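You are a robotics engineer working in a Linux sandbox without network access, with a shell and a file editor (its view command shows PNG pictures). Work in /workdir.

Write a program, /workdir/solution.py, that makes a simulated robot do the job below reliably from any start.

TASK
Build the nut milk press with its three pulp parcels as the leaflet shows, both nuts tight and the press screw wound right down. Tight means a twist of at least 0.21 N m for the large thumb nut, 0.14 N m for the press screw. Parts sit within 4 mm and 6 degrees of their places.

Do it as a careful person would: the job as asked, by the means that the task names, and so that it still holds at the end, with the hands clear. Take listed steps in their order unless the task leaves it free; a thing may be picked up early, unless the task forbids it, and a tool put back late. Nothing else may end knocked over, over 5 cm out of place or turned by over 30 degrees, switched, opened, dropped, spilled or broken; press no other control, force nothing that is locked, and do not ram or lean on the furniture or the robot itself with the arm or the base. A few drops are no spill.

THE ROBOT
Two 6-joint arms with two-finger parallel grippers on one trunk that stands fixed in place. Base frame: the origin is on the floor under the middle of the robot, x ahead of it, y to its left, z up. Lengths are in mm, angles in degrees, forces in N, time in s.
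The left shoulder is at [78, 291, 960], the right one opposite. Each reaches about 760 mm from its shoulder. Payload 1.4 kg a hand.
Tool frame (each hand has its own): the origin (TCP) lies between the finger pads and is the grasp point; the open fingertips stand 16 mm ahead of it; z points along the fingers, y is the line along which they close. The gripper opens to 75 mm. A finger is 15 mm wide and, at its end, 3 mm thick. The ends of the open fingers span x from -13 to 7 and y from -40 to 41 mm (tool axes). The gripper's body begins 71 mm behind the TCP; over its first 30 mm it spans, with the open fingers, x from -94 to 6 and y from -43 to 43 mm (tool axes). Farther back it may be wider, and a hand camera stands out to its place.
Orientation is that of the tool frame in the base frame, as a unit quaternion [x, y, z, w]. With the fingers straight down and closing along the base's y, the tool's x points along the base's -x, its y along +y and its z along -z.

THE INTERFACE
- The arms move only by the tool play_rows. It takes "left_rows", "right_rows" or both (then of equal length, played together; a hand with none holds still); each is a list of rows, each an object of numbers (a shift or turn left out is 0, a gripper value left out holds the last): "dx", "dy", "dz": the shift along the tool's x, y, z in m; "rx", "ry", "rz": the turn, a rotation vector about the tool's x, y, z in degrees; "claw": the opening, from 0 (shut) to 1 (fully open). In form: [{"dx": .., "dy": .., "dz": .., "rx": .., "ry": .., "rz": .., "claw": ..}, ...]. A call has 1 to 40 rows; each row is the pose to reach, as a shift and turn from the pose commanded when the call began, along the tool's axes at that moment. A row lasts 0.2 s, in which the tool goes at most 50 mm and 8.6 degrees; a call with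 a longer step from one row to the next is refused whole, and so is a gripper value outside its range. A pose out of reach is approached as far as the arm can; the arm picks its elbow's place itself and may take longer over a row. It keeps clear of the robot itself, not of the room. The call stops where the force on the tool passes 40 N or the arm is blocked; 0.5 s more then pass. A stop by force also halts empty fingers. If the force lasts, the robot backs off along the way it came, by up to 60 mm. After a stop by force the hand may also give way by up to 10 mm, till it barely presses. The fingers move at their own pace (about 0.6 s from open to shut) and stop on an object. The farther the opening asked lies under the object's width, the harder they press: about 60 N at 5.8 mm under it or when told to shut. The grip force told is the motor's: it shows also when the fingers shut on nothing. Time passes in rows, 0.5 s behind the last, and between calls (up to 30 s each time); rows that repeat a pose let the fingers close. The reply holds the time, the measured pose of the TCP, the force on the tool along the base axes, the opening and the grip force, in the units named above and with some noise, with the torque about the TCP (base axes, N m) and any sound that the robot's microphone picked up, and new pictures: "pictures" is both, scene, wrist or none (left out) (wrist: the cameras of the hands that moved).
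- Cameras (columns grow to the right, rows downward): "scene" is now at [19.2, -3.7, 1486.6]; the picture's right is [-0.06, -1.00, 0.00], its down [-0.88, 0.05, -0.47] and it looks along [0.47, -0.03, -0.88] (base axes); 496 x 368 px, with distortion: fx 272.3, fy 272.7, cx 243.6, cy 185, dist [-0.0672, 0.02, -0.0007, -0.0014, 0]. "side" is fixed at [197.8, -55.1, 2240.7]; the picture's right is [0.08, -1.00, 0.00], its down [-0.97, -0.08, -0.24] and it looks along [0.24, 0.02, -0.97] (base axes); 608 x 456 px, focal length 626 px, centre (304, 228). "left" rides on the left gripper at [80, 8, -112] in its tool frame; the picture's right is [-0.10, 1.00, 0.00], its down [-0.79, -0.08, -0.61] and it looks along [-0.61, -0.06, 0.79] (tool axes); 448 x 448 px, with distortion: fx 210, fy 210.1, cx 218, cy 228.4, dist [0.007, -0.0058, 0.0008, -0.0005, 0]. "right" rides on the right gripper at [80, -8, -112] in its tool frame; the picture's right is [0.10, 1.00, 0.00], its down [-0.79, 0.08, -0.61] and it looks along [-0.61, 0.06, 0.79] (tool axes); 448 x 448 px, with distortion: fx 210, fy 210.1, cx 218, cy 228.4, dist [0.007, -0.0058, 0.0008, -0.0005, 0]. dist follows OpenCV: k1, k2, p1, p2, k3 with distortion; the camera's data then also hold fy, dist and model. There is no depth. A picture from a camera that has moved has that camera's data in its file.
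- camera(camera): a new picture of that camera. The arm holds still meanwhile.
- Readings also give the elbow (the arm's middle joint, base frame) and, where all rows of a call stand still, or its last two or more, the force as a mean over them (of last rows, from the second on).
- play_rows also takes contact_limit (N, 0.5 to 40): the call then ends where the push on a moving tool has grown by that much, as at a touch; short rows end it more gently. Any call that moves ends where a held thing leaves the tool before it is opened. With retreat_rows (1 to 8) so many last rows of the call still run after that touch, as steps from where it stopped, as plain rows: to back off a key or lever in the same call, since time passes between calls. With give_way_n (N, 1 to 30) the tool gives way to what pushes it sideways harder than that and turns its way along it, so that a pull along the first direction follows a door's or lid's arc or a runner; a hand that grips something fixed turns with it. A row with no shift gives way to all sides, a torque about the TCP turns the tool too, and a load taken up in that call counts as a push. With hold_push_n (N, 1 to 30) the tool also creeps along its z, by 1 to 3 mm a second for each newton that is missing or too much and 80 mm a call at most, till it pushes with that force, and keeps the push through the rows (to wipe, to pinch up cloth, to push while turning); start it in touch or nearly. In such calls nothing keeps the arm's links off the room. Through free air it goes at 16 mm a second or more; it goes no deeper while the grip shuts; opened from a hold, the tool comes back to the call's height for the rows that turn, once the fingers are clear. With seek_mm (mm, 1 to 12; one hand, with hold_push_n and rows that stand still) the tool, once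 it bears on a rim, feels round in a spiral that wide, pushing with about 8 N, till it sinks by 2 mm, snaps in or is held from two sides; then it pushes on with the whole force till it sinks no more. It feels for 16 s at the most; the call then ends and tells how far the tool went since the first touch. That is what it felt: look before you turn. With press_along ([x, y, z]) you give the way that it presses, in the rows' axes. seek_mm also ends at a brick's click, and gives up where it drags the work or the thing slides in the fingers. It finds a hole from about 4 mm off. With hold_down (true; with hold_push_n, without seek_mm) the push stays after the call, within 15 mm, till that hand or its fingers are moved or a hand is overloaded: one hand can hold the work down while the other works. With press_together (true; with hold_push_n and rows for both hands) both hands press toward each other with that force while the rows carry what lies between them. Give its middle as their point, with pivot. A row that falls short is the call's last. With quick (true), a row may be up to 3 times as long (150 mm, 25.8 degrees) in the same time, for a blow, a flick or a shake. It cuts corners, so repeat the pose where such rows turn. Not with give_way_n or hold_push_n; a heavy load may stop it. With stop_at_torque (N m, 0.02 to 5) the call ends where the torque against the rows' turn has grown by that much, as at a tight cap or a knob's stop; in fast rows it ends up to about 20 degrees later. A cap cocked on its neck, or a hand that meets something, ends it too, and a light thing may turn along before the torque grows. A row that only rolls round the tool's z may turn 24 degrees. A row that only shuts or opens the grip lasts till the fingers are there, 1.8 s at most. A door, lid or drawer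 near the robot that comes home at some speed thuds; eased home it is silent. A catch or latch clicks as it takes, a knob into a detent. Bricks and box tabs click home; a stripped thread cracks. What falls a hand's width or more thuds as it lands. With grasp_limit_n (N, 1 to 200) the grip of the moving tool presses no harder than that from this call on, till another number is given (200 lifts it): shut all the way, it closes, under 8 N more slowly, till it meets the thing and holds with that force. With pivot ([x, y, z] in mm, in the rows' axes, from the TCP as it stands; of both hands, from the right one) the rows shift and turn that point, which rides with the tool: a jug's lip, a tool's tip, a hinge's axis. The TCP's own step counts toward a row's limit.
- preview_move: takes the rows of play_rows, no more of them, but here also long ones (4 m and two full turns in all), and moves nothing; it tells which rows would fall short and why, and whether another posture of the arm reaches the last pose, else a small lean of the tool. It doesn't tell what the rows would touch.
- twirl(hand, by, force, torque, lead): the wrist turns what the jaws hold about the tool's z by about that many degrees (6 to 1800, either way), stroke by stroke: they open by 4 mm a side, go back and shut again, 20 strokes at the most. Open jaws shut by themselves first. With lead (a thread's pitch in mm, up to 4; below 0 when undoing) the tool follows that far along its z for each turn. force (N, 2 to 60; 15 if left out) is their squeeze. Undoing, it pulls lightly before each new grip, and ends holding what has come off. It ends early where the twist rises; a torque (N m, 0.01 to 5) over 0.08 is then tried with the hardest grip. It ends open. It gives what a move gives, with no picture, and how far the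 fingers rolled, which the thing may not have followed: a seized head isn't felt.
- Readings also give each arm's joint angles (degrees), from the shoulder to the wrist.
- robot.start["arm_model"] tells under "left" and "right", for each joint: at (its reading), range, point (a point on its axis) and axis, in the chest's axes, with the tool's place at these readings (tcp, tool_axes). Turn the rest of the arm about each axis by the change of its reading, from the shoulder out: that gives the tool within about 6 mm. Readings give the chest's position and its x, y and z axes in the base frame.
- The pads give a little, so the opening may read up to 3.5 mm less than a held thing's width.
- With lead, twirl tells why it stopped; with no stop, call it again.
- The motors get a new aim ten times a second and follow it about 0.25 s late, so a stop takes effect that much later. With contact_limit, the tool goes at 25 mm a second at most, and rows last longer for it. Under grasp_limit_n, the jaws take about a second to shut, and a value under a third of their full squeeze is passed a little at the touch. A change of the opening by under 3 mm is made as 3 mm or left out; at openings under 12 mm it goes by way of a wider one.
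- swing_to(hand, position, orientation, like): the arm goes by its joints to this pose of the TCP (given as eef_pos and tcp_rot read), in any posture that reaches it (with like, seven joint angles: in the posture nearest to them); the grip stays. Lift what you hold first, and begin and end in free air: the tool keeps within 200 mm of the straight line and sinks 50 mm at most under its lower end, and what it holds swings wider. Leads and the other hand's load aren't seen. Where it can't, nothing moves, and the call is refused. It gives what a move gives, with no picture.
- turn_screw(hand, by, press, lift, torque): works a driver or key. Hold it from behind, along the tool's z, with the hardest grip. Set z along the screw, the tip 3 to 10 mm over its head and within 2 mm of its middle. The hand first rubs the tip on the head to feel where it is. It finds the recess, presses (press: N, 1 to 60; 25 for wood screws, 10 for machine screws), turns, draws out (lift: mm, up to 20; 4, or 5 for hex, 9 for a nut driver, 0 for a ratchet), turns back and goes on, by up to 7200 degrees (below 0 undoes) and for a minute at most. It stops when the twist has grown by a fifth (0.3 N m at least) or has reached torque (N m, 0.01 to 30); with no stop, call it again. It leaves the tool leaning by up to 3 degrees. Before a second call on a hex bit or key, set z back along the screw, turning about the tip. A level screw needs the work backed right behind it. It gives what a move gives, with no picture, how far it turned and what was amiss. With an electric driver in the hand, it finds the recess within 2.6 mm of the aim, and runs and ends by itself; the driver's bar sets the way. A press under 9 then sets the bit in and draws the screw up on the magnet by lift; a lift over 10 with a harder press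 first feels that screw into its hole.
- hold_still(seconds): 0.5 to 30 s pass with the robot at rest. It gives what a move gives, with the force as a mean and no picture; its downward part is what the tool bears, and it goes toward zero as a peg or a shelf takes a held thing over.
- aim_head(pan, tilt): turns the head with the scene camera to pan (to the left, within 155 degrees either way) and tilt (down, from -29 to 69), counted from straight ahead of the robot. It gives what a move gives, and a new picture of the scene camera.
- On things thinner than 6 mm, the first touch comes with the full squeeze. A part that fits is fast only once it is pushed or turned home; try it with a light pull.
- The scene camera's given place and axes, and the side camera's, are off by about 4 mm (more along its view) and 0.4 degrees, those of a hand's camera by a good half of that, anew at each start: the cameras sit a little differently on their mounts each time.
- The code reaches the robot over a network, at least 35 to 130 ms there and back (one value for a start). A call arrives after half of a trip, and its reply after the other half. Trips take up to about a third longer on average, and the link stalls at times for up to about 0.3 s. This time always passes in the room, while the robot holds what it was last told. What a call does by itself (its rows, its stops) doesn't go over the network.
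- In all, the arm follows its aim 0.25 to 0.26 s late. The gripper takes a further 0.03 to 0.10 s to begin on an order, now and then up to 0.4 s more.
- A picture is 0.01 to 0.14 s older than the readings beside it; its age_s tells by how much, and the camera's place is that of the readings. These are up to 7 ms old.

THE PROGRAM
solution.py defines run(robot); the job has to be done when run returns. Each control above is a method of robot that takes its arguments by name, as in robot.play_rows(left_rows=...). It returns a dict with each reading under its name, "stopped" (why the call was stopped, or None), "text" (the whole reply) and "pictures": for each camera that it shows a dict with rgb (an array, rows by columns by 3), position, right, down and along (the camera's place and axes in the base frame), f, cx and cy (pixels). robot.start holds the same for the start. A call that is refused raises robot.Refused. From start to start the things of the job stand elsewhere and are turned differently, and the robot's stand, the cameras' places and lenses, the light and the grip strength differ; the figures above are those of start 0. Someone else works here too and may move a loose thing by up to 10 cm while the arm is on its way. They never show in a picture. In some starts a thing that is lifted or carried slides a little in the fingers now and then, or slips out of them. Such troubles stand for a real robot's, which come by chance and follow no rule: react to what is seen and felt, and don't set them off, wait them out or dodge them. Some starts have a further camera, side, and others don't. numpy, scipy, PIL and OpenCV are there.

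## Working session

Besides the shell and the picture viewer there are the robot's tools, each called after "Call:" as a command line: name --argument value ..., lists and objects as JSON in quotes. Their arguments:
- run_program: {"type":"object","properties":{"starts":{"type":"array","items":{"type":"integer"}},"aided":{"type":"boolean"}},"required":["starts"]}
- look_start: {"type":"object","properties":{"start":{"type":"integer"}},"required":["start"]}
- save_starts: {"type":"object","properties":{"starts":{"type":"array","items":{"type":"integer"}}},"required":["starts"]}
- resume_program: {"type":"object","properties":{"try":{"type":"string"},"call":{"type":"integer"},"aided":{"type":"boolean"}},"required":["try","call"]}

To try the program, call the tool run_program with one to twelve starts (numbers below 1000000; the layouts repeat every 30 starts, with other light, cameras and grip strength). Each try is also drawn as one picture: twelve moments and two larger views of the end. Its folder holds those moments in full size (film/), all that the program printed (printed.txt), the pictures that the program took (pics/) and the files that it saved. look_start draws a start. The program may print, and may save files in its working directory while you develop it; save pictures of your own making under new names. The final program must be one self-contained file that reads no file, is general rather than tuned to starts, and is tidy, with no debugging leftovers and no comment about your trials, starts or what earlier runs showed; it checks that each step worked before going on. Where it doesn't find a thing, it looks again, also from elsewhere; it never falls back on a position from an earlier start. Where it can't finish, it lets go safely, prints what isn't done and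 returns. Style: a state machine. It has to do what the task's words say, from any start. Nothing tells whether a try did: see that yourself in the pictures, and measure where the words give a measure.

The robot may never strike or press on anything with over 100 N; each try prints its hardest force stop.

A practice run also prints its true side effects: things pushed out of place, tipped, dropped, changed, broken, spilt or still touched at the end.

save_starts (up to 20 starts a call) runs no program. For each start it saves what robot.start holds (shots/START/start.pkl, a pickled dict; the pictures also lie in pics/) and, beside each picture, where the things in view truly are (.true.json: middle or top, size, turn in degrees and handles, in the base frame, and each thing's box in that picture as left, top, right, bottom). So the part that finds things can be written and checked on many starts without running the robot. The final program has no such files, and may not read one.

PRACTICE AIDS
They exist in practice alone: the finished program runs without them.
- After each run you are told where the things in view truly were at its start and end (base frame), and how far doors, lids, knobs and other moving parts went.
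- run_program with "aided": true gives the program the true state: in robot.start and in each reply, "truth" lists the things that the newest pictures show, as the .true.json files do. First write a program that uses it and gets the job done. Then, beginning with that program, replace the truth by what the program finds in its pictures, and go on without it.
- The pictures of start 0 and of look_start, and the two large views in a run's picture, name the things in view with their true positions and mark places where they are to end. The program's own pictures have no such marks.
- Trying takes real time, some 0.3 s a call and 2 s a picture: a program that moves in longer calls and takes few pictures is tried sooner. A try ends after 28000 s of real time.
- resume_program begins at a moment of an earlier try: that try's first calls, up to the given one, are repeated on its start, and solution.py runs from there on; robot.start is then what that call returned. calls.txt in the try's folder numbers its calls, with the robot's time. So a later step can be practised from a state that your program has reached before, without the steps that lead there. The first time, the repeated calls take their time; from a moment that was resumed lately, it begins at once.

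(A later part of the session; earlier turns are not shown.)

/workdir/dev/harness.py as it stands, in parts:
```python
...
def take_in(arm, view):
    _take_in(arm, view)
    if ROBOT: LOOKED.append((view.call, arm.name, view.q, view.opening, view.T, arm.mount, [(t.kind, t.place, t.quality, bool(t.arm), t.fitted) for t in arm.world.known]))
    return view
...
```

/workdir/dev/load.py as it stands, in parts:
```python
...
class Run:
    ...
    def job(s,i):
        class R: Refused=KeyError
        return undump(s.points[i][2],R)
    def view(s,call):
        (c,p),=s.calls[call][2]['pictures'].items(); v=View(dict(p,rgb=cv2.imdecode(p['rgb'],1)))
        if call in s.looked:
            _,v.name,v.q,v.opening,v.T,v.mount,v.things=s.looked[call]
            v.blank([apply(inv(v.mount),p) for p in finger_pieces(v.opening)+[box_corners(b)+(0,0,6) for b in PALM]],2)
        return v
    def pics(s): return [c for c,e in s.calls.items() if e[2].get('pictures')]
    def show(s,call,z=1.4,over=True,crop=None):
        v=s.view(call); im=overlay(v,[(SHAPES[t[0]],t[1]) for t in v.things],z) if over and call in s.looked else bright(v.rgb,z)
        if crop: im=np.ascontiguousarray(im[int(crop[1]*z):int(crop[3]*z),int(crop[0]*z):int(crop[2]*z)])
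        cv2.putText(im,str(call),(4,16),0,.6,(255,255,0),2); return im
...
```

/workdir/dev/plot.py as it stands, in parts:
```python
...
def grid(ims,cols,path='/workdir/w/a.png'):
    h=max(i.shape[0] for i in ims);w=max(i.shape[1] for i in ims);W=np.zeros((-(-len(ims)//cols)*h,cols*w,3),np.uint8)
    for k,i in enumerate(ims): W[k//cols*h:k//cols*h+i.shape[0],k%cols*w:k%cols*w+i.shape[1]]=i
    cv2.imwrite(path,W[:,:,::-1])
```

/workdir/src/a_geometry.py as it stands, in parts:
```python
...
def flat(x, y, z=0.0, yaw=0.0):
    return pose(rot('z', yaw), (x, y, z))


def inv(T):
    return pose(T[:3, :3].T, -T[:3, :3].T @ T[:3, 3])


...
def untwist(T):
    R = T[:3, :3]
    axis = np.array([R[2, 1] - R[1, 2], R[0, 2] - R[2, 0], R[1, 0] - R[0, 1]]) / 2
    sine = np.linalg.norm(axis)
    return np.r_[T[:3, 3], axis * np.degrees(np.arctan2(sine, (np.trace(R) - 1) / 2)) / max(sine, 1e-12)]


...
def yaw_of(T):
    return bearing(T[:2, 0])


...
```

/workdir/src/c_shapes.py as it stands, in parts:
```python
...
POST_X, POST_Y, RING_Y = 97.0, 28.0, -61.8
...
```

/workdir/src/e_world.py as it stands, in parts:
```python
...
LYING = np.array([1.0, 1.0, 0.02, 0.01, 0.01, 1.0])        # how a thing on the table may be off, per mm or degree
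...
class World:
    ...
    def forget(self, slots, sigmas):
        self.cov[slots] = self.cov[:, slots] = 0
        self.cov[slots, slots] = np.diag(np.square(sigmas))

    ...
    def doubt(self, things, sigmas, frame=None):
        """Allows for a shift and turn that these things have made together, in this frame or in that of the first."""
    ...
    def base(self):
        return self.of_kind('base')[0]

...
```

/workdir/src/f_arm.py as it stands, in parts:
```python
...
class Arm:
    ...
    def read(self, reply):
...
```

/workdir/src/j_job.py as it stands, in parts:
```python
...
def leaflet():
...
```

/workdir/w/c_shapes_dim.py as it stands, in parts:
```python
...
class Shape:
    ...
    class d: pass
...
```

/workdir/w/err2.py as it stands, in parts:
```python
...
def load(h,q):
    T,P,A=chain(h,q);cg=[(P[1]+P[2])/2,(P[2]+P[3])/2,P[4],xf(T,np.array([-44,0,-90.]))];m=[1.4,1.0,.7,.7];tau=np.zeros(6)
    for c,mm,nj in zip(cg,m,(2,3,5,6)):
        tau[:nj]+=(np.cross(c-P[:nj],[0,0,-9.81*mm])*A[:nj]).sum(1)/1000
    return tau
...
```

View /workdir/w/a.png

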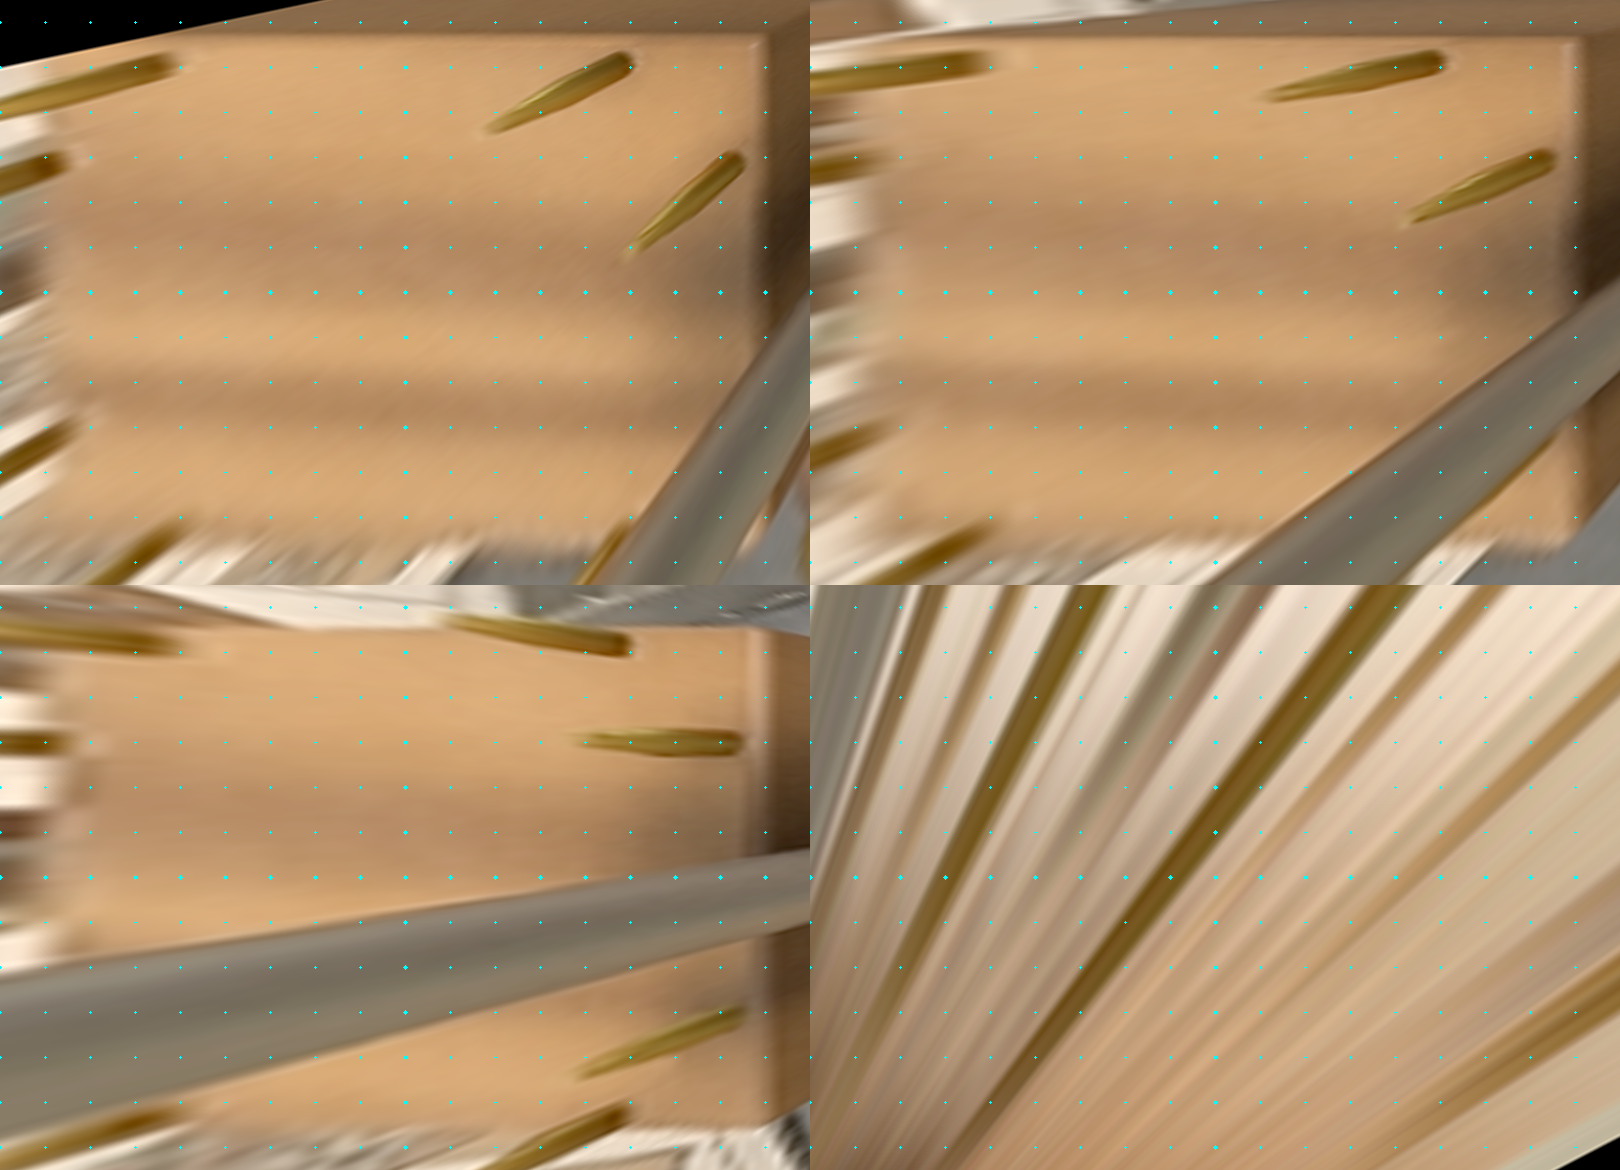

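```bash
cd /workdir && for s in 46 63 40; do echo == $s; awk '/fit step 0/{p=1} /fit step 2/{p=0} p' runs/017_start$s/trace.txt | grep -E "lowered|down|seen|left|fit step|Trouble|take" | cut -c1-90; done
```

```text
== 46
[11] fit step 0 call 193 t 314 real 293
   lowered [-3.6 -0.   4.   0.2  1.9  0.1] lip 4 proud 4.93
   lowered [-3.2  0.8  3.6  0.3  1.9 -0.2] lip 4 proud 4.56
   lowered [-3.5  0.1  3.5  0.1  1.3 -0.1] lip 4 proud 4.14
   lowered [-3.1  0.3  3.7  0.1  1.   0. ] lip 4 proud 4.21
   lowered [-3.6  0.5  3.9  0.2  1.2 -0. ] lip 4 proud 4.54
   lowered [-3.5  0.3  3.7  0.1  0.5 -0. ] lip 4 proud 3.99
   lowered [-4.1  0.   4.9  0.1  1.5 -0. ] lip 4 proud 5.66
   lowered [-4.4 -0.1  5.5  0.1  1.3 -0.1] lip 4 proud 6.15
Trouble: the cup does not go in
   shift cup left 65.10 tilt 0 0 0 [272.6 358. ] 19.28 [410. 210.] -15.00
   take tilt 0 0 0 [410.8 207.8] -14.94
[16] fit step 0 call 336 t 505 real 528
   lowered [-2.7  0.5  1.8 -0.2  2.2 -0.1] lip 4 proud 2.91
   down [-0.4  0.8  0.6  0.   0.5  0.2]
   seen 0.71 [-1.4  0.2  0.8 -0.2  0.7  0.3]
   left 0.76 [-0.1 -1.1  0.6 -0.1  0.2 90.3]
   take tilt 0 0 0 [237.8 103.5] -45.00
[18] fit step 1 call 371 t 548 real 578
   lowered [-5.5  0.1  2.9 -0.3  3.   0.2] lip 12 proud 4.41
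   down [-2.4  0.4  0.8 -0.1  0.5  0.2]
   seen 0.81 [-2.9  0.2  1.2 -0.1  0.5  0.2]
   left 0.84 [-0.  -2.5  0.8 -0.2  0.4 90.2]
   take tilt 0 0 -62 [451.4  43.4] -150.78
== 63
[18] fit step 0 call 267 t 448 real 432
   lowered [ 1.9 -0.2  4.3 -0.7  0.1  0.3] lip 4 proud 4.61
   lowered [ 1.1  0.1  4.9 -1.8  0.8  0.6] lip 4 proud 5.81
   lowered [ 1.4  0.2  4.4 -0.8  0.6  0.7] lip 4 proud 4.90
   lowered [ 1.7  0.1  5.2 -1.1 -0.1  0.7] lip 4 proud 5.71
   lowered [ 1.2 -0.5  5.  -0.9  0.3  0.5] lip 4 proud 5.51
   lowered [ 1.5  0.   5.4 -0.8 -0.1  0.3] lip 4 proud 5.81
   lowered [-0.4  0.4  2.9 -0.7  0.1  0.1] lip 4 proud 3.23
   lowered [ 0.2  0.1  4.  -1.2 -0.  -0.1] lip 4 proud 4.51
Trouble: the cup does not go in
   shift cup left 74.47 tilt 0 0 0 [331.7 308.1] -1.37 [508. 126.] 15.00
   take tilt 8 0 0 [504.8 128.3] -14.77
[23] fit step 0 call 383 t 617 real 643
   lowered [ 1.7  0.  -0.1  0.5  0.1  0.3] lip 4 proud 0.17
   down [ 2.4  0.3 -1.   0.3 -0.3  0.1]
   seen 0.73 [ 2.8  0.7  0.   0.2 -0.1  0.3]
   left 0.78 [-0.4  2.9  0.6  0.7 -0.4 90.3]
   take tilt 15 0 0 [ 356.4 -132.1] -60.00
[25] fit step 1 call 414 t 660 real 699
   lowered [ 0.  -0.   5.2 -1.   1.6  0.4] lip 12 proud 6.11
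   down [ 1.6  0.6 -2.3 -0.1  0.2  0.4]
   seen 0.84 [ 2.8  1.1 -0.4 -0.2 -0.3  0.5]
   left 0.84 [-0.9  1.6  0.3  0.  -0.3 90.5]
   take tilt 0 0 -62 [478.    1.2] -29.41
== 40
[14] fit step 0 call 209 t 349 real 331
   lowered [-2.1 -0.1 -0.6 -0.5  2.9 -0. ] lip 4 proud 0.83
   down [-1.2 -0.8 -1.2 -0.5  0.2  0.1]
   seen 0.54 [-0.8  0.1 -1.3 -0.  -3.6  0.3]
   left 0.76 [  0.4   1.    0.9   0.4  -0.2 -89.7]
   take tilt 0 0 0 [419.3  80.9] -30.10
[17] fit step 1 call 272 t 442 real 424
   lowered [-3.6  0.1  4.6 -0.5  1.3  0.1] lip 12 proud 5.36
   down [-1.2  0.9  1.4  0.2  0.5  0.2]
   seen 0.69 [-2.4  0.5  2.5  0.2  1.7  0.1]
   left 0.72 [  0.1   2.1   2.1   0.4  -0.  -89.9]
   shift pan left 33.13 tilt -8 -69 30 [606.9 -11.4] -9.06 [452. 112.] 135.00
Trouble: the left arm was stopped: stopped in row 6 (left hand): the held thing left the t
   shift pan left 79.20 tilt -8 -69 30 [613.6 -10.5] -9.30 [452. 112.] 135.00
   shift pan left 32.64 tilt -8 -69 30 [603.   -8.9] -9.31 [452. 112.] 135.00
Trouble: the left arm was stopped: stopped in row 6 (left hand): the held thing left the t
   shift pan left 79.27 tilt -8 -69 30 [611.2 -11.8] -9.31 [466. 126.] 150.00
   shift pan left 36.96 tilt 22 -40 47 [615.1  -8.3] -16.38 [452. 140.] 45.00
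Trouble: the left arm does not reach along a line
   shift pan left 40.76 tilt 30 -40 47 [622.7  -9.4] -16.39 [452. 140.] 45.00
   take tilt 0 0 -62 [451.4 140.2] 44.18
```

```bash
cd /workdir && tail -5 runs/017_start63/printed.txt | cut -c1-600; ls runs/017_start63/pics | head -5; ls runs/017_start63/film; cat > w/t.py <<'E'
exec(open('/workdir/dev/load.py').read())
ims=[]
for n,a,b in (('017_start46',193,215),('017_start46',345,362),('017_start63',267,290),('017_start63',383,403)):
    r=Run(n); p=[c for c in r.pics() if a<=c<=b]; print(p)
    for c in (p[-2:] if a in(345,383) else p[2:3]): ims.append(r.show(c,3,True,(130,110,320,290)))
grid(ims,3)
E
python w/t.py
```

```text
<876> Trouble: no grasp for setting the block in
<882> Trouble: no grasp for setting the block in
<887> Trouble: no grasp for setting the block in
<892> Trouble: no grasp for setting the block in
END 10
000_left.json
000_left.png
000_right.json
000_right.png
000_scene.json
00_0s.png
01_53s.png
02_104s.png
03_165s.png
04_264s.png
05_394s.png
06_578s.png
07_693s.png
08_854s.png
09_1051s.png
10_1292s.png
11_1325s.png
[193, 196, 199, 209]
[351, 355, 361]
[267, 270, 273, 276, 281, 285]
[383, 386, 389, 393, 397, 403]
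```

View /workdir/w/a.png

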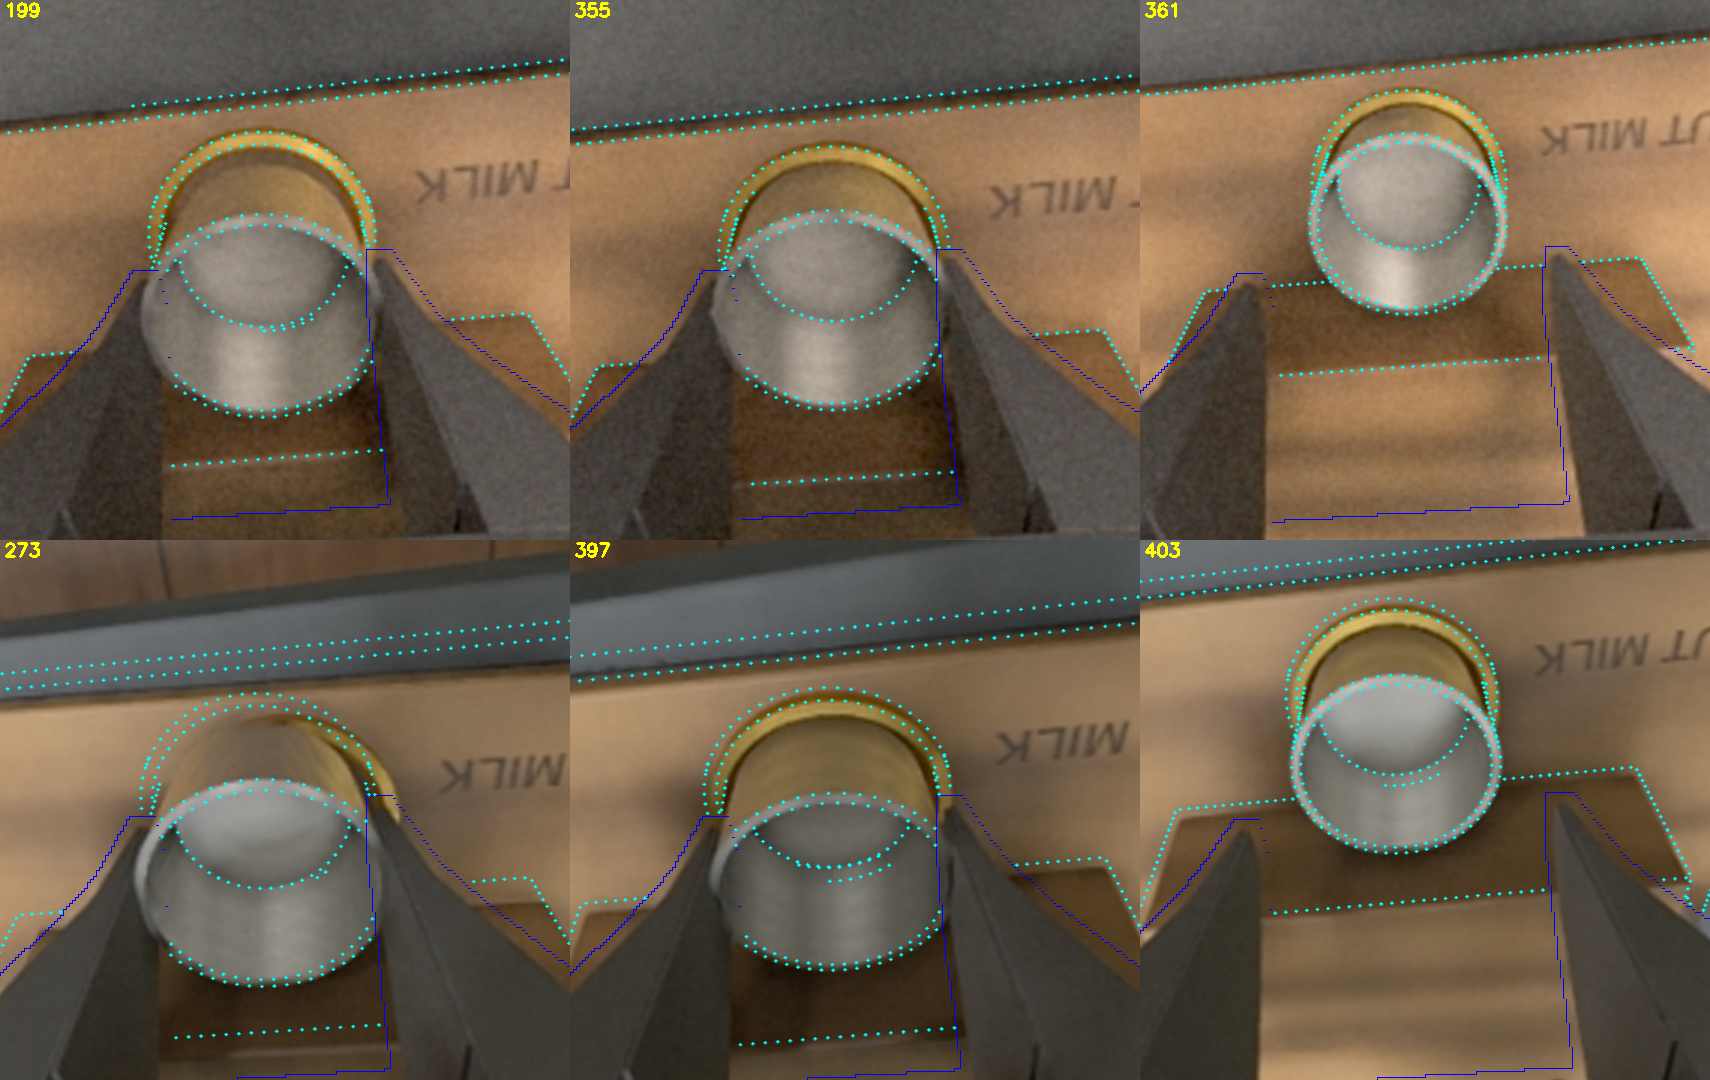

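```bash
cd /workdir && awk '/place_base/{n=NR} {l[NR]=$0} END{for(i=n-14;i<n+36;i++) print l[i]}' runs/017_start63/trace.txt | cut -c1-140; cat > w/t.py <<'E'
exec(open('/workdir/dev/load.py').read())
r=Run('017_start63')
for c,l in r.looked.items():
    if 225<c<440:
        b=[t for t in l[6] if t[0]=='base'][0]; print(c,l[1][0],b[2] and round(b[2],2),b[1][:3,3].round(1),round(yaw_of(b[1]),1),end=' | ')
grid([r.show(c,1.8) for c in (267,273)],2)
E
python w/t.py
```

```text
   hover 0.68 0.33 [-1.3  2.5 13.8  0.5  0.3 -1.5]
     align [8.1 0.4]
     poor 0.62
     poor 0.62
     poor 0.65
   hover 0.65 0.32 [ 8.8 -1.4  8.4 -1.6 -2.4 -0.1]
     align [5.  2.  1.3 0.7 1.1 0.8 0.2]
   lowered [ 0.2  0.1  4.  -1.2 -0.  -0.1] lip 4 proud 4.51
Trouble: the cup does not go in
[19] recover step 0 call 349 t 556 real 575
   shift cup left 74.47 tilt 0 0 0 [331.7 308.1] -1.37 [508. 126.] 15.00
   put [-6.   5.7 -4.2  0.5  0.6  0.2]
[20] search step 0 call 369 t 590 real 618
   missing []
[21] place_base step 0 call 369 t 590 real 618
   base [388.4 308.4] -91.07 382 [373.3 365.6]
[22] fetch step 0 call 369 t 590 real 618
   fetch cup best 0.26 plan 3.93
   take tilt 8 0 0 [504.8 128.3] -14.77
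   confirm cup 0.72 False (np.float64(0.0), np.float64(0.0))
     trim [1.8] 1.76
     trim [1.9 3.8 3.3 3.7] 3.66
   at grasp [ 2.5  0.4  2.6 -0.1  0.4 -0. ]
   closed 52.60 16.60
   lifted 0.69 [ 0.7 -0.3  0.  -0.3  0.2 -0. ] z 31.48
[23] fit step 0 call 383 t 617 real 643
   hover 0.77 0.63 [-0.4 -2.6  8.2 -0.2 -0.   0.1]
     align [4.6 0.9 0.4]
   hover 0.77 0.64 [ 2.9  0.   8.   0.5 -0.7  0.3]
     align [0.2]
   lowered [ 1.7  0.  -0.1  0.5  0.1  0.3] lip 4 proud 0.17
   down [ 2.4  0.3 -1.   0.3 -0.3  0.1]
   seen 0.73 [ 2.8  0.7  0.   0.2 -0.1  0.3]
   left 0.78 [-0.4  2.9  0.6  0.7 -0.4 90.3]
[24] fetch step 1 call 403 t 641 real 681
   fetch sieve best 0.24 plan 7.70
   take tilt 15 0 0 [ 356.4 -132.1] -60.00
   confirm sieve 0.84 True (np.float64(0.0), np.float64(4.517745487845102e-06))
     trim [3.9 1.3] 1.29
     trim [1.2] 1.18
   at grasp [-0.1  0.4 -1.1 -0.1 -0.4 -0. ]
   closed 56.00 16.80
   lifted 0.82 [ 0.3 -0.2  1.3  0.1 -0.4  0. ] z 33.75
[25] fit step 1 call 414 t 660 real 699
   hover 0.86 0.64 [-2.5  2.2 15.7 -0.1  0.6  0.6]
     align [5.5 1.5 0.3]
   hover 0.84 0.64 [ 2.4 -0.5 16.5 -1.  -0.3  0.3]
     align [0.9 0.6 1.3 0.1]
   lowered [ 0.  -0.   5.2 -1.   1.6  0.4] lip 12 proud 6.11
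   down [ 1.6  0.6 -2.3 -0.1  0.2  0.4]
228 l 0.75 [489.6 317.8 740. ] -57.4 | 236 l 0.85 [476.8 320.8 740. ] -61.5 | 240 l 0.79 [447.9 336.8 740. ] -68.3 | 244 l 0.7 [414.5 318.  740. ] -80.8 | 248 l 0.7 [390.  306.4 740. ] -91.1 | 255 l None [390.  306.6 740. ] -91.2 | 267 l None [390.  306.7 740. ] -91.2 | 270 l 0.34 [390.1 306.5 740. ] -91.2 | 273 l 0.31 [390.  306.4 740. ] -91.2 | 276 l 0.34 [389.9 306.3 740. ] -91.2 | 281 l 0.34 [389.8 306.3 740. ] -91.2 | 285 l 0.34 [389.7 306.3 740. ] -91.2 | 292 l 0.33 [389.7 306.4 740. ] -91.2 | 295 l 0.33 [389.6 306.4 740. ] -91.2 | 301 l 0.31 [389.6 306.5 740. ] -91.2 | 305 l 0.33 [389.6 306.5 740. ] -91.2 | 311 l 0.32 [389.6 306.6 740. ] -91.2 | 314 l 0.32 [389.6 306.6 740. ] -91.2 | 319 l 0.32 [389.6 306.6 740. ] -91.2 | 325 l 0.33 [389.6 306.6 740. ] -91.2 | 331 l 0.32 [389.6 306.7 740. ] -91.2 | 334 l 0.33 [389.5 306.7 740. ] -91.2 | 339 l 0.33 [389.5 306.8 740. ] -91.2 | 342 l 0.32 [389.5 306.9 740. ] -91.2 | 357 l 0.81 [390.  306.9 740. ] -91.2 | 365 l 0.81 [388.4 308.4 740. ] -91.1 | 371 l 0.6 [390.2 309.3 740.1] -91.4 | 383 l 0.63 [390.8 309.3 740.1] -91.4 | 386 l 0.62 [393.1 310.8 740.2] -92.3 | 389 l 0.63 [393.2 311.1 740.2] -92.4 | 393 l 0.64 [393.3 311.2 740.2] -92.5 | 397 l 0.63 [393.3 311.2 740.3] -92.5 | 403 l 0.64 [393.3 311.2 740.3] -92.6 | 405 l None [393.4 311.3 740.3] -92.5 | 414 l None [393.4 311.4 740.3] -92.5 | 417 l 0.67 [393.7 311.4 740.3] -92.6 | 420 l 0.64 [393.6 311.4 740.3] -92.6 | 424 l 0.64 [393.6 311.5 740.3] -92.6 | 431 l 0.58 [393.5 311.4 740.3] -92.6 | 437 l 0.66 [394.  311.4 740.4] -92.6 | 
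```

View /workdir/w/a.png

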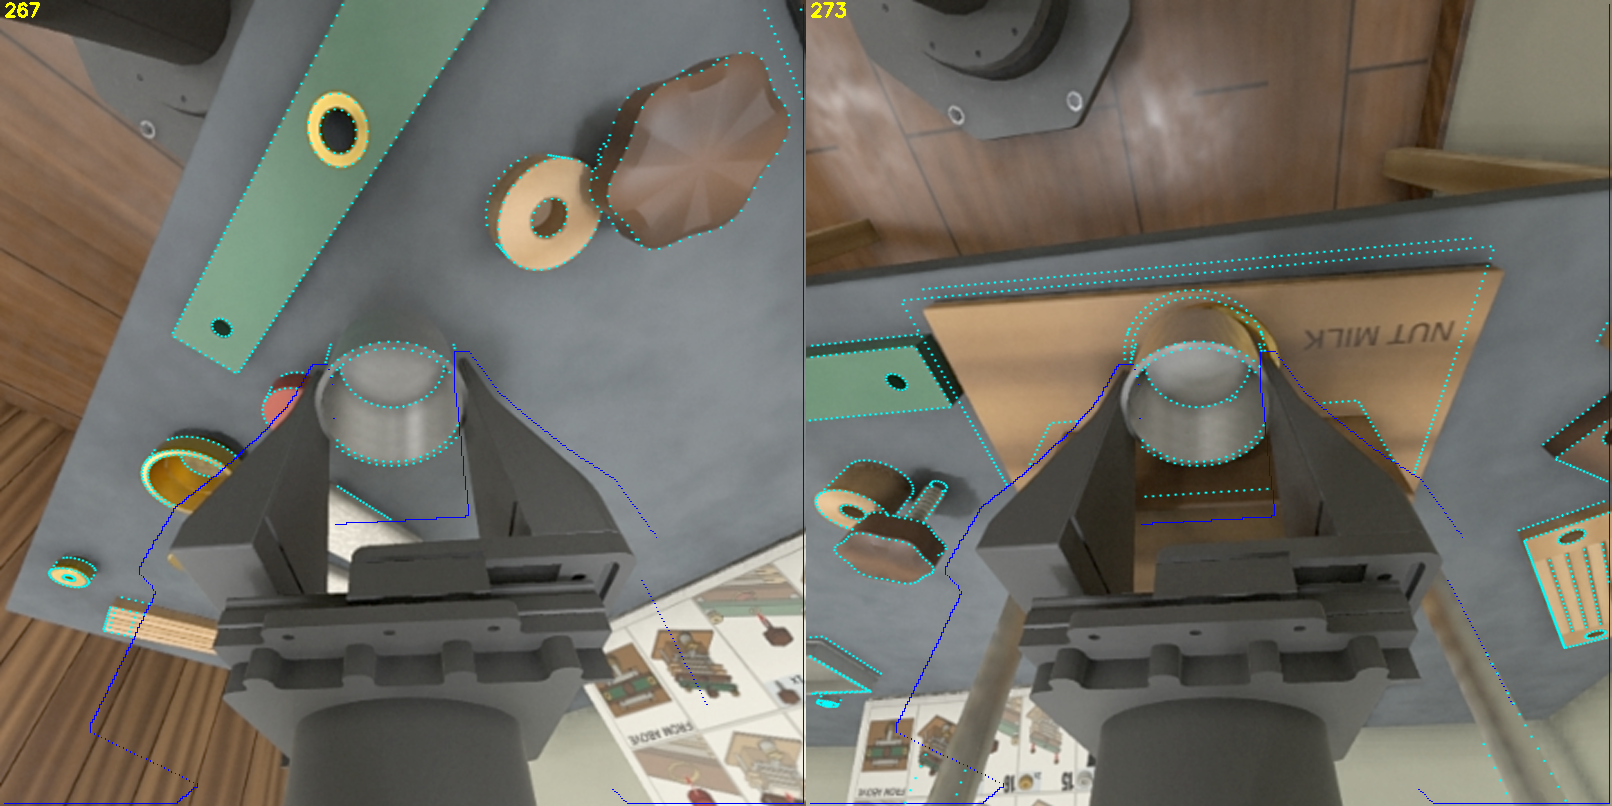

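```bash
cd /workdir && sed -n '/fit step 0 call 193/,+14p' runs/017_start46/trace.txt; cat > w/t.py <<'E'
exec(open('/workdir/dev/load.py').read())
r=Run('017_start46'); B=[t for t in r.looked[199][6] if t[0]=='base'][0][1]@flat(0,RING_Y,14,90)
for c in range(196,228):
    if c in r.sent:
        n,aims,q,P,H,who=r.sent[c]; print(c,who,len(aims),(aims[-1]-q).round(1),q.round(2),untwist(inv(B)@H)[:5].round(1),r.calls[c][2]['left_force'])
E
python w/t.py
```

```text
[11] fit step 0 call 193 t 314 real 293
   hover 0.69 0.83 [0.9 0.4 8.1 0.4 0.4 0.1]
     align [2.6 2.2 0.9 1.  1.  0.8 0.9 0.8]
   hover 0.70 0.83 [ 2.4 -0.5  8.   0.2  0.3  0.2]
     align [1.2 0.9 0.9 0.9 1.1 1.2 0.9 0.9]
   lowered [-3.6 -0.   4.   0.2  1.9  0.1] lip 4 proud 4.93
   hover 0.69 0.82 [ 2.4 -0.4 11.7 -0.  -0.4 -0.2]
     align [4.1 0.5]
   hover 0.69 0.82 [ 6.2  0.1 11.1  0.1 -1.  -0.2]
     align [0.8 0.5 0.5]
   lowered [-3.2  0.8  3.6  0.3  1.9 -0.2] lip 4 proud 4.56
   hover 0.69 0.81 [ 2.8 -0.1 10.6  0.  -0.6 -0.1]
     align [2.9 0.8 0.4]
   hover 0.68 0.80 [ 6.1 -0.8 10.2 -0.2 -1.3 -0. ]
     align [0.4]
197 follow<thread 5 [ 0.   1.   0.8 -0.9 -1.3  1. ] [ 14.22  17.93 130.34  35.41  -0.47  -3.01] [ 1.4 -0.2  8.1  0.2 -0.1] [0.3, -0.4, 3.6]
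198 relax<inspect 1 [ 0.  -0.3 -0.4  0.1 -0.   0. ] [ 14.22  17.97 130.28  35.51  -0.43  -3.  ] [ 1.2 -0.1  8.1  0.2  0. ] [-0.4, -0.1, -2.1]
200 pulse<align 2 [ 0.  -0.3 -0.5 -0.2 -0.1  0. ] [ 14.22  17.99 130.29  35.4   -0.44  -3.  ] [1.3 0.3 7.9 0.4 0.3] [-1.3, 0.4, -0.9]
201 pulse<align 2 [ 0.  -0.3 -0.4 -0.  -0.   0. ] [ 14.22  17.96 130.25  35.19  -0.53  -2.99] [ 2.7 -0.1  8.   0.2  0.1] [-1.3, -0.4, -0.7]
202 pulse<align 2 [ 0.  -0.3 -0.4  0.  -0.   0. ] [ 14.22  17.94 130.25  35.2   -0.53  -3.  ] [ 2.7 -0.1  8.1  0.2  0.1] [-2.8, -1.4, -1.0]
203 pulse<align 2 [ 0.  -0.2 -0.5  0.  -0.   0. ] [ 14.22  17.9  130.28  35.18  -0.53  -2.99] [ 2.7 -0.1  8.1  0.2  0. ] [-1.7, -0.2, -2.2]
204 pulse<align 2 [ 0.  -0.3 -0.4  0.  -0.   0. ] [ 14.22  17.9  130.25  35.16  -0.53  -3.  ] [ 3.  -0.2  8.2  0.2 -0. ] [0.3, 0.0, -1.0]
205 pulse<align 2 [ 0.  -0.3 -0.5  0.  -0.   0. ] [ 14.22  17.9  130.26  35.16  -0.53  -3.  ] [ 2.9 -0.2  8.2  0.2 -0. ] [-0.4, -0.5, -2.3]
206 pulse<align 2 [-0.  -0.3 -0.4  0.  -0.   0. ] [ 14.26  17.92 130.26  35.15  -0.53  -3.01] [ 3.   0.   8.1  0.2 -0. ] [1.1, -0.4, -2.4]
207 pulse<align 2 [ 0.  -0.3 -0.4  0.1 -0.1  0. ] [ 14.29  17.92 130.25  35.14  -0.55  -3.  ] [ 3.1  0.   8.1  0.2 -0. ] [0.2, -1.1, 0.0]
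208 relax<inspect 1 [ 0.  -0.3 -0.5  0.2 -0.   0. ] [ 14.29  17.92 130.26  35.15  -0.55  -3.  ] [ 3.   0.   8.1  0.2 -0. ] [-0.4, -1.2, -1.0]
210 pulse<align 2 [ 0.  -0.3 -0.5  0.   0.1  0. ] [ 14.29  17.9  130.27  35.07  -0.55  -3.  ] [ 2.7 -0.5  8.   0.1  0.2] [-0.4, -2.2, -0.1]
211 pulse<align 2 [ 0.  -0.3 -0.4  0.   0.1  0. ] [ 14.29  17.9  130.27  35.07  -0.55  -3.  ] [ 2.7 -0.5  8.   0.1  0.2] [0.8, -1.3, 0.0]
212 pulse<align 2 [ 0.  -0.3 -0.4  0.   0.1  0. ] [ 14.29  17.9  130.27  35.07  -0.55  -3.  ] [ 2.7 -0.5  8.   0.1  0.2] [-0.5, -1.1, 0.6]
213 pulse<align 2 [ 0.  -0.3 -0.4 -0.   0.1  0. ] [ 14.29  17.9  130.25  35.15  -0.55  -3.  ] [ 2.6 -0.4  8.1  0.1  0.3] [1.4, -1.0, 0.6]
214 pulse<align 2 [ 0.  -0.3 -0.5 -0.   0.1  0. ] [ 14.29  17.9  130.25  35.16  -0.55  -3.  ] [ 2.5 -0.4  8.1  0.2  0.3] [-0.3, -0.6, -0.4]
215 pulse<align 2 [ 0.  -0.3 -0.5  0.   0.1  0. ] [ 14.3   17.88 130.27  35.09  -0.54  -3.  ] [ 2.8 -0.4  8.1  0.1  0.2] [0.8, -0.1, 0.9]
216 pulse<align 2 [ 0.  -0.3 -0.4  0.   0.1  0. ] [ 14.3   17.9  130.27  35.07  -0.54  -3.  ] [ 2.8 -0.4  8.   0.1  0.2] [0.8, 0.2, 0.2]
217 pulse<align 2 [ 0.  -0.3 -0.4  0.   0.1 -0.1] [ 14.3   17.9  130.27  35.07  -0.54  -2.9 ] [ 2.8 -0.3  8.   0.1  0.2] [0.8, -1.4, 0.1]
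218 follow<thread 6 [ 0.   2.7 -0.4 -0.5  0.2 -0.1] [ 14.31  19.12 130.22  35.6   -0.63  -2.89] [-3.6  0.1  4.   0.2  1.9] [-4.2, -1.3, 9.4]
219 follow<thread 5 [ 0.  -1.4  0.8 -1.3  0.2  0.7] [ 14.31  16.58 130.84  35.15  -0.65  -2.5 ] [ 2.5 -0.3 11.7 -0.  -0.4] [6.2, 0.0, -2.9]
220 relax<inspect 1 [ 0.  -0.3 -0.4  0.  -0.   0.1] [ 14.31  16.6  130.81  35.31  -0.65  -2.59] [ 1.9 -0.3 11.8 -0.  -0.3] [1.2, -0.5, -2.1]
222 pulse<align 2 [ 0.  -0.2 -0.4  0.2 -0.1  0. ] [ 14.31  16.59 130.78  34.49  -0.44  -2.6 ] [ 6.5  0.  11.2  0.1 -1.2] [-0.4, -1.4, -1.7]
223 relax<inspect 1 [ 0.  -0.2 -0.5  0.2 -0.   0. ] [ 14.31  16.59 130.79  34.5   -0.44  -2.6 ] [ 6.3  0.  11.2  0.1 -1.2] [0.0, -0.4, -1.4]
225 pulse<align 2 [ 0.  -0.3 -0.5  0.2 -0.2  0. ] [ 14.31  16.64 130.8   34.46  -0.48  -2.61] [ 6.2  0.1 10.9  0.1 -1. ] [0.0, -0.5, -2.0]
226 pulse<align 2 [ 0.  -0.2 -0.5  0.2 -0.1  0. ] [ 14.31  16.64 130.81  34.47  -0.53  -2.59] [ 6.   0.  10.9  0.  -1. ] [-1.1, -0.1, -1.2]
227 follow<thread 6 [ 0.   2.3  0.1 -0.8 -0.1  0. ] [ 14.31  19.1  130.28  35.49  -0.53  -2.59] [-3.2  0.9  3.7  0.3  1.9] [-5.7, -0.7, 10.1]
```

```bash
cd /workdir && cat > w/t.py <<'E'
exec(open('/workdir/dev/load.py').read())
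for nme,a,b in(('017_start46',819,842),('017_start63',505,516)):
  r=Run(nme); c0=[c for c in r.looked if c>=a][0]; B=[t for t in r.looked[c0][6] if t[0]=='base'][0][1]@flat(0,POST_Y,68)
  for c in range(a,b):
    if c in r.sent and r.sent[c][4] is not None and 'pulse' not in r.sent[c][5]:
        n,aims,q,P,H,who=r.sent[c]; print(c,who,len(aims),(aims[-1]-q).round(1),q.round(2),untwist(inv(B)@H)[:5].round(1),r.calls[c][2]['left_force'])
r=Run('017_start46')
grid([r.show(c,4,o,(120,150,330,270)) for c in (825,844) for o in (0,1)],2)
E
python w/t.py
```

```text
820 relax<inspect 1 [-0.  -0.3 -0.3  0.3 -0.  -0. ] [ 14.61  17.72 117.89  50.07  -0.47  -3.4 ] [ 0.3  2.  11.8  0.5 -0.3] [0.6, 1.1, -1.3]
822 follow<thread 6 [-0.   2.3  0.1  0.   0.  -0. ] [ 14.63  19.19 117.51  50.42  -0.52  -3.39] [ 0.3 -0.8  5.3 -0.9 -0.3] [-4.0, -1.7, 5.6]
823 follow<thread 4 [-0.5 -2.3  0.6  1.1  1.2 -0.8] [ 14.46  18.69 117.59  51.4   -0.22  -3.69] [-0.2 -4.6  7.7 -1.4  0.1] [5.3, 1.8, -4.5]
824 relax<inspect 1 [-0.  -0.3 -0.3  0.4  0.  -0.1] [ 14.46  18.73 117.58  51.36  -0.26  -3.6 ] [-0.  -4.4  7.6 -1.4  0. ] [0.7, 0.2, -2.1]
827 relax<inspect 1 [-0.  -0.3 -0.3  0.2 -0.1 -0. ] [ 14.46  18.79 117.5   50.6   -0.16  -3.3 ] [ 0.1  0.1  7.8 -0.4 -0. ] [0.3, -0.5, -1.6]
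829 follow<thread 6 [-0.   2.5 -0.2  0.3 -0.  -0. ] [ 14.46  19.33 117.43  50.5   -0.26  -3.3 ] [ 0.  -0.2  5.3 -0.5 -0. ] [-5.4, -1.3, 6.2]
830 follow<thread 4 [-0.  -2.3 -1.2  1.3 -0.  -0. ] [ 14.46  19.09 117.22  51.72  -0.26  -3.3 ] [-0.3 -3.7  7.4 -1.2  0. ] [1.4, -0.3, -5.6]
831 relax<inspect 1 [-0.   0.1 -0.3  0.4 -0.1 -0. ] [ 14.46  18.79 117.21  51.72  -0.23  -3.3 ] [-0.4 -2.8  9.  -0.9  0. ] [0.4, 0.4, -2.1]
835 relax<inspect 1 [-0.  -0.2 -0.3  0.4 -0.  -0. ] [ 14.46  18.76 117.25  50.79  -0.25  -3.3 ] [-0.1  1.1  9.2  0.1 -0.1] [0.9, 0.3, -2.3]
837 follow<thread 6 [-0.   2.3  0.   0.1  0.1 -0. ] [ 14.46  19.73 116.92  51.09  -0.37  -3.3 ] [ 0.4 -0.4  5.2 -0.8 -0.2] [-4.5, 0.4, 5.9]
838 follow<thread 4 [-0.  -1.6  0.5  1.1  1.3  0.1] [ 14.46  18.46 117.18  52.12  -0.25  -3.4 ] [-0.3 -3.6 11.  -0.8 -0.1] [5.7, 2.2, -3.6]
839 relax<inspect 1 [-0.  -0.3 -0.3  0.4 -0.  -0. ] [ 14.46  18.47 117.13  52.15  -0.25  -3.4 ] [-0.3 -3.4 11.1 -0.8 -0.1] [0.5, 0.1, -2.0]
507 follow<thread 6 [ 0.2  1.8 -0.4  0.6  0.  -0.2] [  0.29  26.24 105.81  50.68   0.24   4.4 ] [ 0.1 -0.3  3.1 -1.  -0.1] [-4.1, -0.4, 2.2]
508 follow<fit 5 [ 0.2  0.7  1.7 -2.3  0.  -0.9] [  0.29  26.49 107.01  48.31   0.24   4.3 ] [-0.   1.8 -2.9 -0.1 -0.1] [3.1, -0.6, 6.8]
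509 relax<inspect 1 [ 0.1 -0.4 -0.4  0.1 -0.  -0.2] [  0.34  26.38 106.97  48.58   0.24   4.41] [-0.3  1.1 -2.1 -0.2 -0.1] [0.1, -0.5, -0.6]
```

View /workdir/w/a.png

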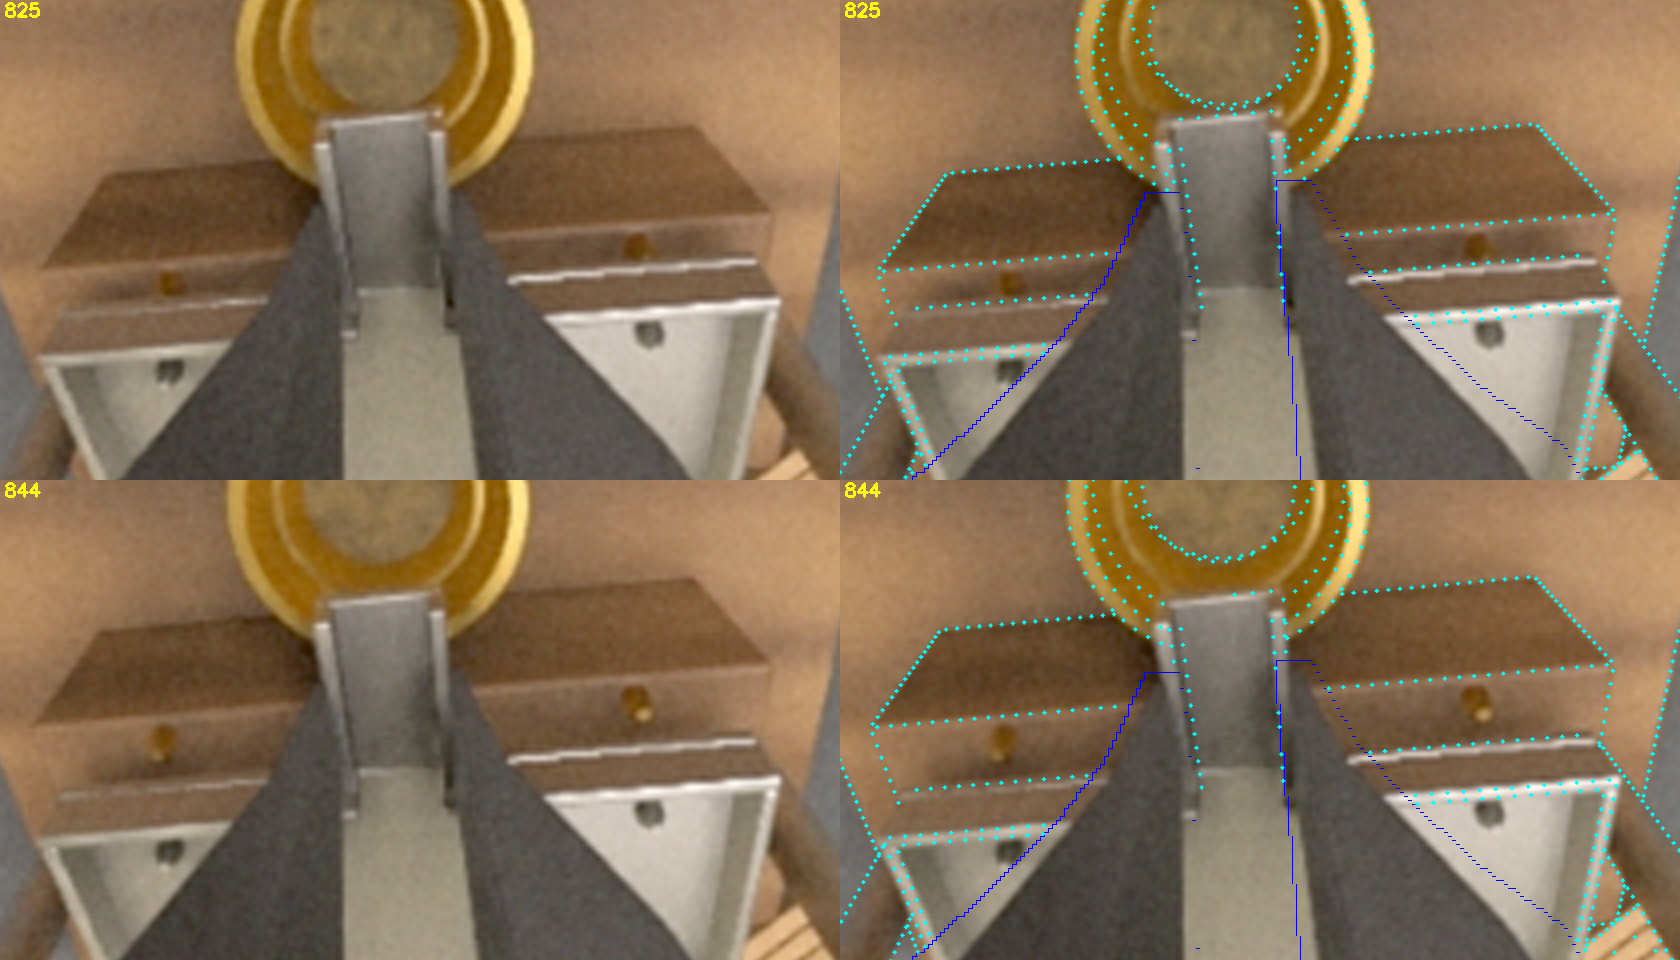

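```bash
cd /workdir && cat > w/t.py <<'E'
exec(open('/workdir/dev/load.py').read())
for n in ('017_start46','017_start63','017_start40'):
    r=Run(n); done=0
    for i,(call,state,_) in enumerate(r.points):
        J=r.job(i)
        if J.done>done:
            done=J.done; st=leaflet()[done-1]; th=J.steps[done-1].thing; arm=J.left; out=[]
            v=r.view(call); v.free[2:-2,2:-2]=1
            J.world.doubt(J.world.press,LYING*[4,4,1,1,1,1])
            J.world.forget(th.slots,[3,3,3,4,4,3 if th.shape.period else 1e-3]); th.fitted=False
            for k in range(2):
                arm.take_in(v); d=untwist(inv(J.world.base.T@st.seat)@th.T@flat(0,0,0,-yaw_of(inv(J.world.base.T)@th.T)))
                out+=[round(th.quality,2),round(J.world.base.quality,2),d[:5].round(1)]
            print(n[-2:],th.kind,*out,np.sqrt(np.diag(J.world.cov)[th.slots])[:5].round(1))
E
python w/t.py
```

```text
46 cup 0.76 0.81 [-0.  -1.3  1.1 -0.4  0. ] 0.76 0.82 [-0.  -1.3  1.2 -0.4  0. ] [0.6 0.5 0.7 0.5 0.5]
46 sieve 0.84 0.84 [ 0.  -2.8  1.4 -0.9  0.2] 0.84 0.84 [ 0.  -2.8  1.5 -0.9  0.2] [0.6 0.5 0.7 0.7 0.6]
63 cup 0.78 0.82 [-0.  -0.3  0.8  0.8  0.2] 0.78 0.83 [ 0.  -0.4  0.8  0.8  0.2] [0.6 0.5 0.6 0.4 0.4]
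63 sieve 0.84 0.83 [-0.6 -1.5  0.7 -0.  -0.2] 0.84 0.83 [-0.6 -1.6  0.8 -0.1 -0.2] [0.6 0.5 0.6 0.5 0.5]
63 pan 0.84 0.81 [ 0.2 -0.2 -0.9 -1.  -0.8] 0.85 0.81 [ 0.2 -0.2 -0.9 -1.  -0.9] [0.4 0.5 0.3 0.2 0.3]
63 short rack 0.78 0.81 [-1.  -0.2  2.6  1.4  0.1] 0.78 0.81 [-1.  -0.2  2.6  1.5  0.1] [0.5 0.5 0.5 0.9 0.3]
63 parcel 0.82 0.79 [ 1.4 -2.5  3.1  1.3 -3.5] 0.82 0.8 [ 1.6 -2.5  3.4  1.3 -3.8] [0.6 0.5 0.6 1.1 0.5]
63 rack 0.8 0.8 [-0.4 -0.8  2.9 -0.5 -0.1] 0.8 0.81 [-0.4 -0.8  2.9 -0.7 -0.1] [0.5 0.5 0.4 1.  0.2]
63 parcel 0.8 0.81 [-0.3 -0.7  0.6  0.5 -1.8] 0.8 0.82 [-0.3 -0.6  0.6  0.6 -1.8] [0.5 0.5 0.5 1.  0.4]
63 rack 0.84 0.8 [-0.8  0.   2.7 -0.   0.1] 0.84 0.8 [-0.9  0.   2.7 -0.   0.1] [0.5 0.5 0.3 0.6 0.2]
63 parcel 0.79 0.81 [ 1.1 -0.4  3.1  1.4 -0.2] 0.79 0.81 [ 1.2 -0.4  3.2  1.4 -0.3] [0.5 0.5 0.4 1.1 0.4]
63 board 0.83 0.81 [ 0.9 -0.3  4.8  0.2 -0.1] 0.83 0.81 [ 0.8 -0.4  4.9  0.2 -0.1] [0.5 0.5 0.4 0.6 0.2]
40 cup 0.76 0.84 [ 0.6  1.3  1.6  0.3 -0.6] 0.76 0.84 [ 0.6  1.3  1.7  0.3 -0.6] [0.6 0.5 0.6 0.5 0.5]
40 sieve 0.8 0.84 [ 0.3  3.2  3.4  6.3 -1.5] 0.81 0.84 [ 0.3  3.4  3.6  6.5 -1.5] [0.7 0.5 0.6 0.6 0.5]
40 pan 0.83 0.82 [ 0.1 -0.1 -0.5  1.2  0.5] 0.83 0.82 [ 0.1 -0.1 -0.5  1.2  0.6] [0.4 0.4 0.2 0.3 0.3]
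40 short rack 0.79 0.81 [-0.   0.8  3.3 -1.9  0.2] 0.8 0.81 [-0.1  0.8  3.3 -2.4  0.2] [0.5 0.5 0.5 0.9 0.3]
40 parcel 0.84 0.8 [-0.7  2.   1.9  0.1 -1.4] 0.84 0.8 [-0.6  1.8  1.7  0.2 -1.5] [0.5 0.5 0.5 1.1 0.4]
40 rack 0.8 0.79 [ 0.4 -0.6  3.1 -1.3 -0. ] 0.8 0.79 [ 0.4 -0.6  3.2 -1.5 -0. ] [0.4 0.4 0.4 1.  0.2]
40 parcel 0.8 0.79 [ 2.8  0.   1.2 -0.1 -0.4] 0.81 0.79 [ 2.9  0.   1.2 -0.2 -0.4] [0.6 0.4 0.4 1.  0.4]
40 rack 0.81 0.76 [-1.4 -0.5  3.2 -1.8 -0.3] 0.81 0.76 [-1.5 -0.5  3.2 -2.  -0.4] [0.8 0.4 0.3 0.8 0.2]
40 parcel 0.85 0.82 [ 0.2 -0.5  3.5  0.5 -3. ] 0.85 0.83 [ 0.2 -0.5  3.5  0.5 -3. ] [0.5 0.4 0.4 1.  0.4]
40 board 0.8 0.82 [ 0.4  0.2  4.5 -0.1  0.5] 0.81 0.83 [ 0.4  0.2  4.5 -0.1  0.5] [0.5 0.5 0.3 0.7 0.2]
```

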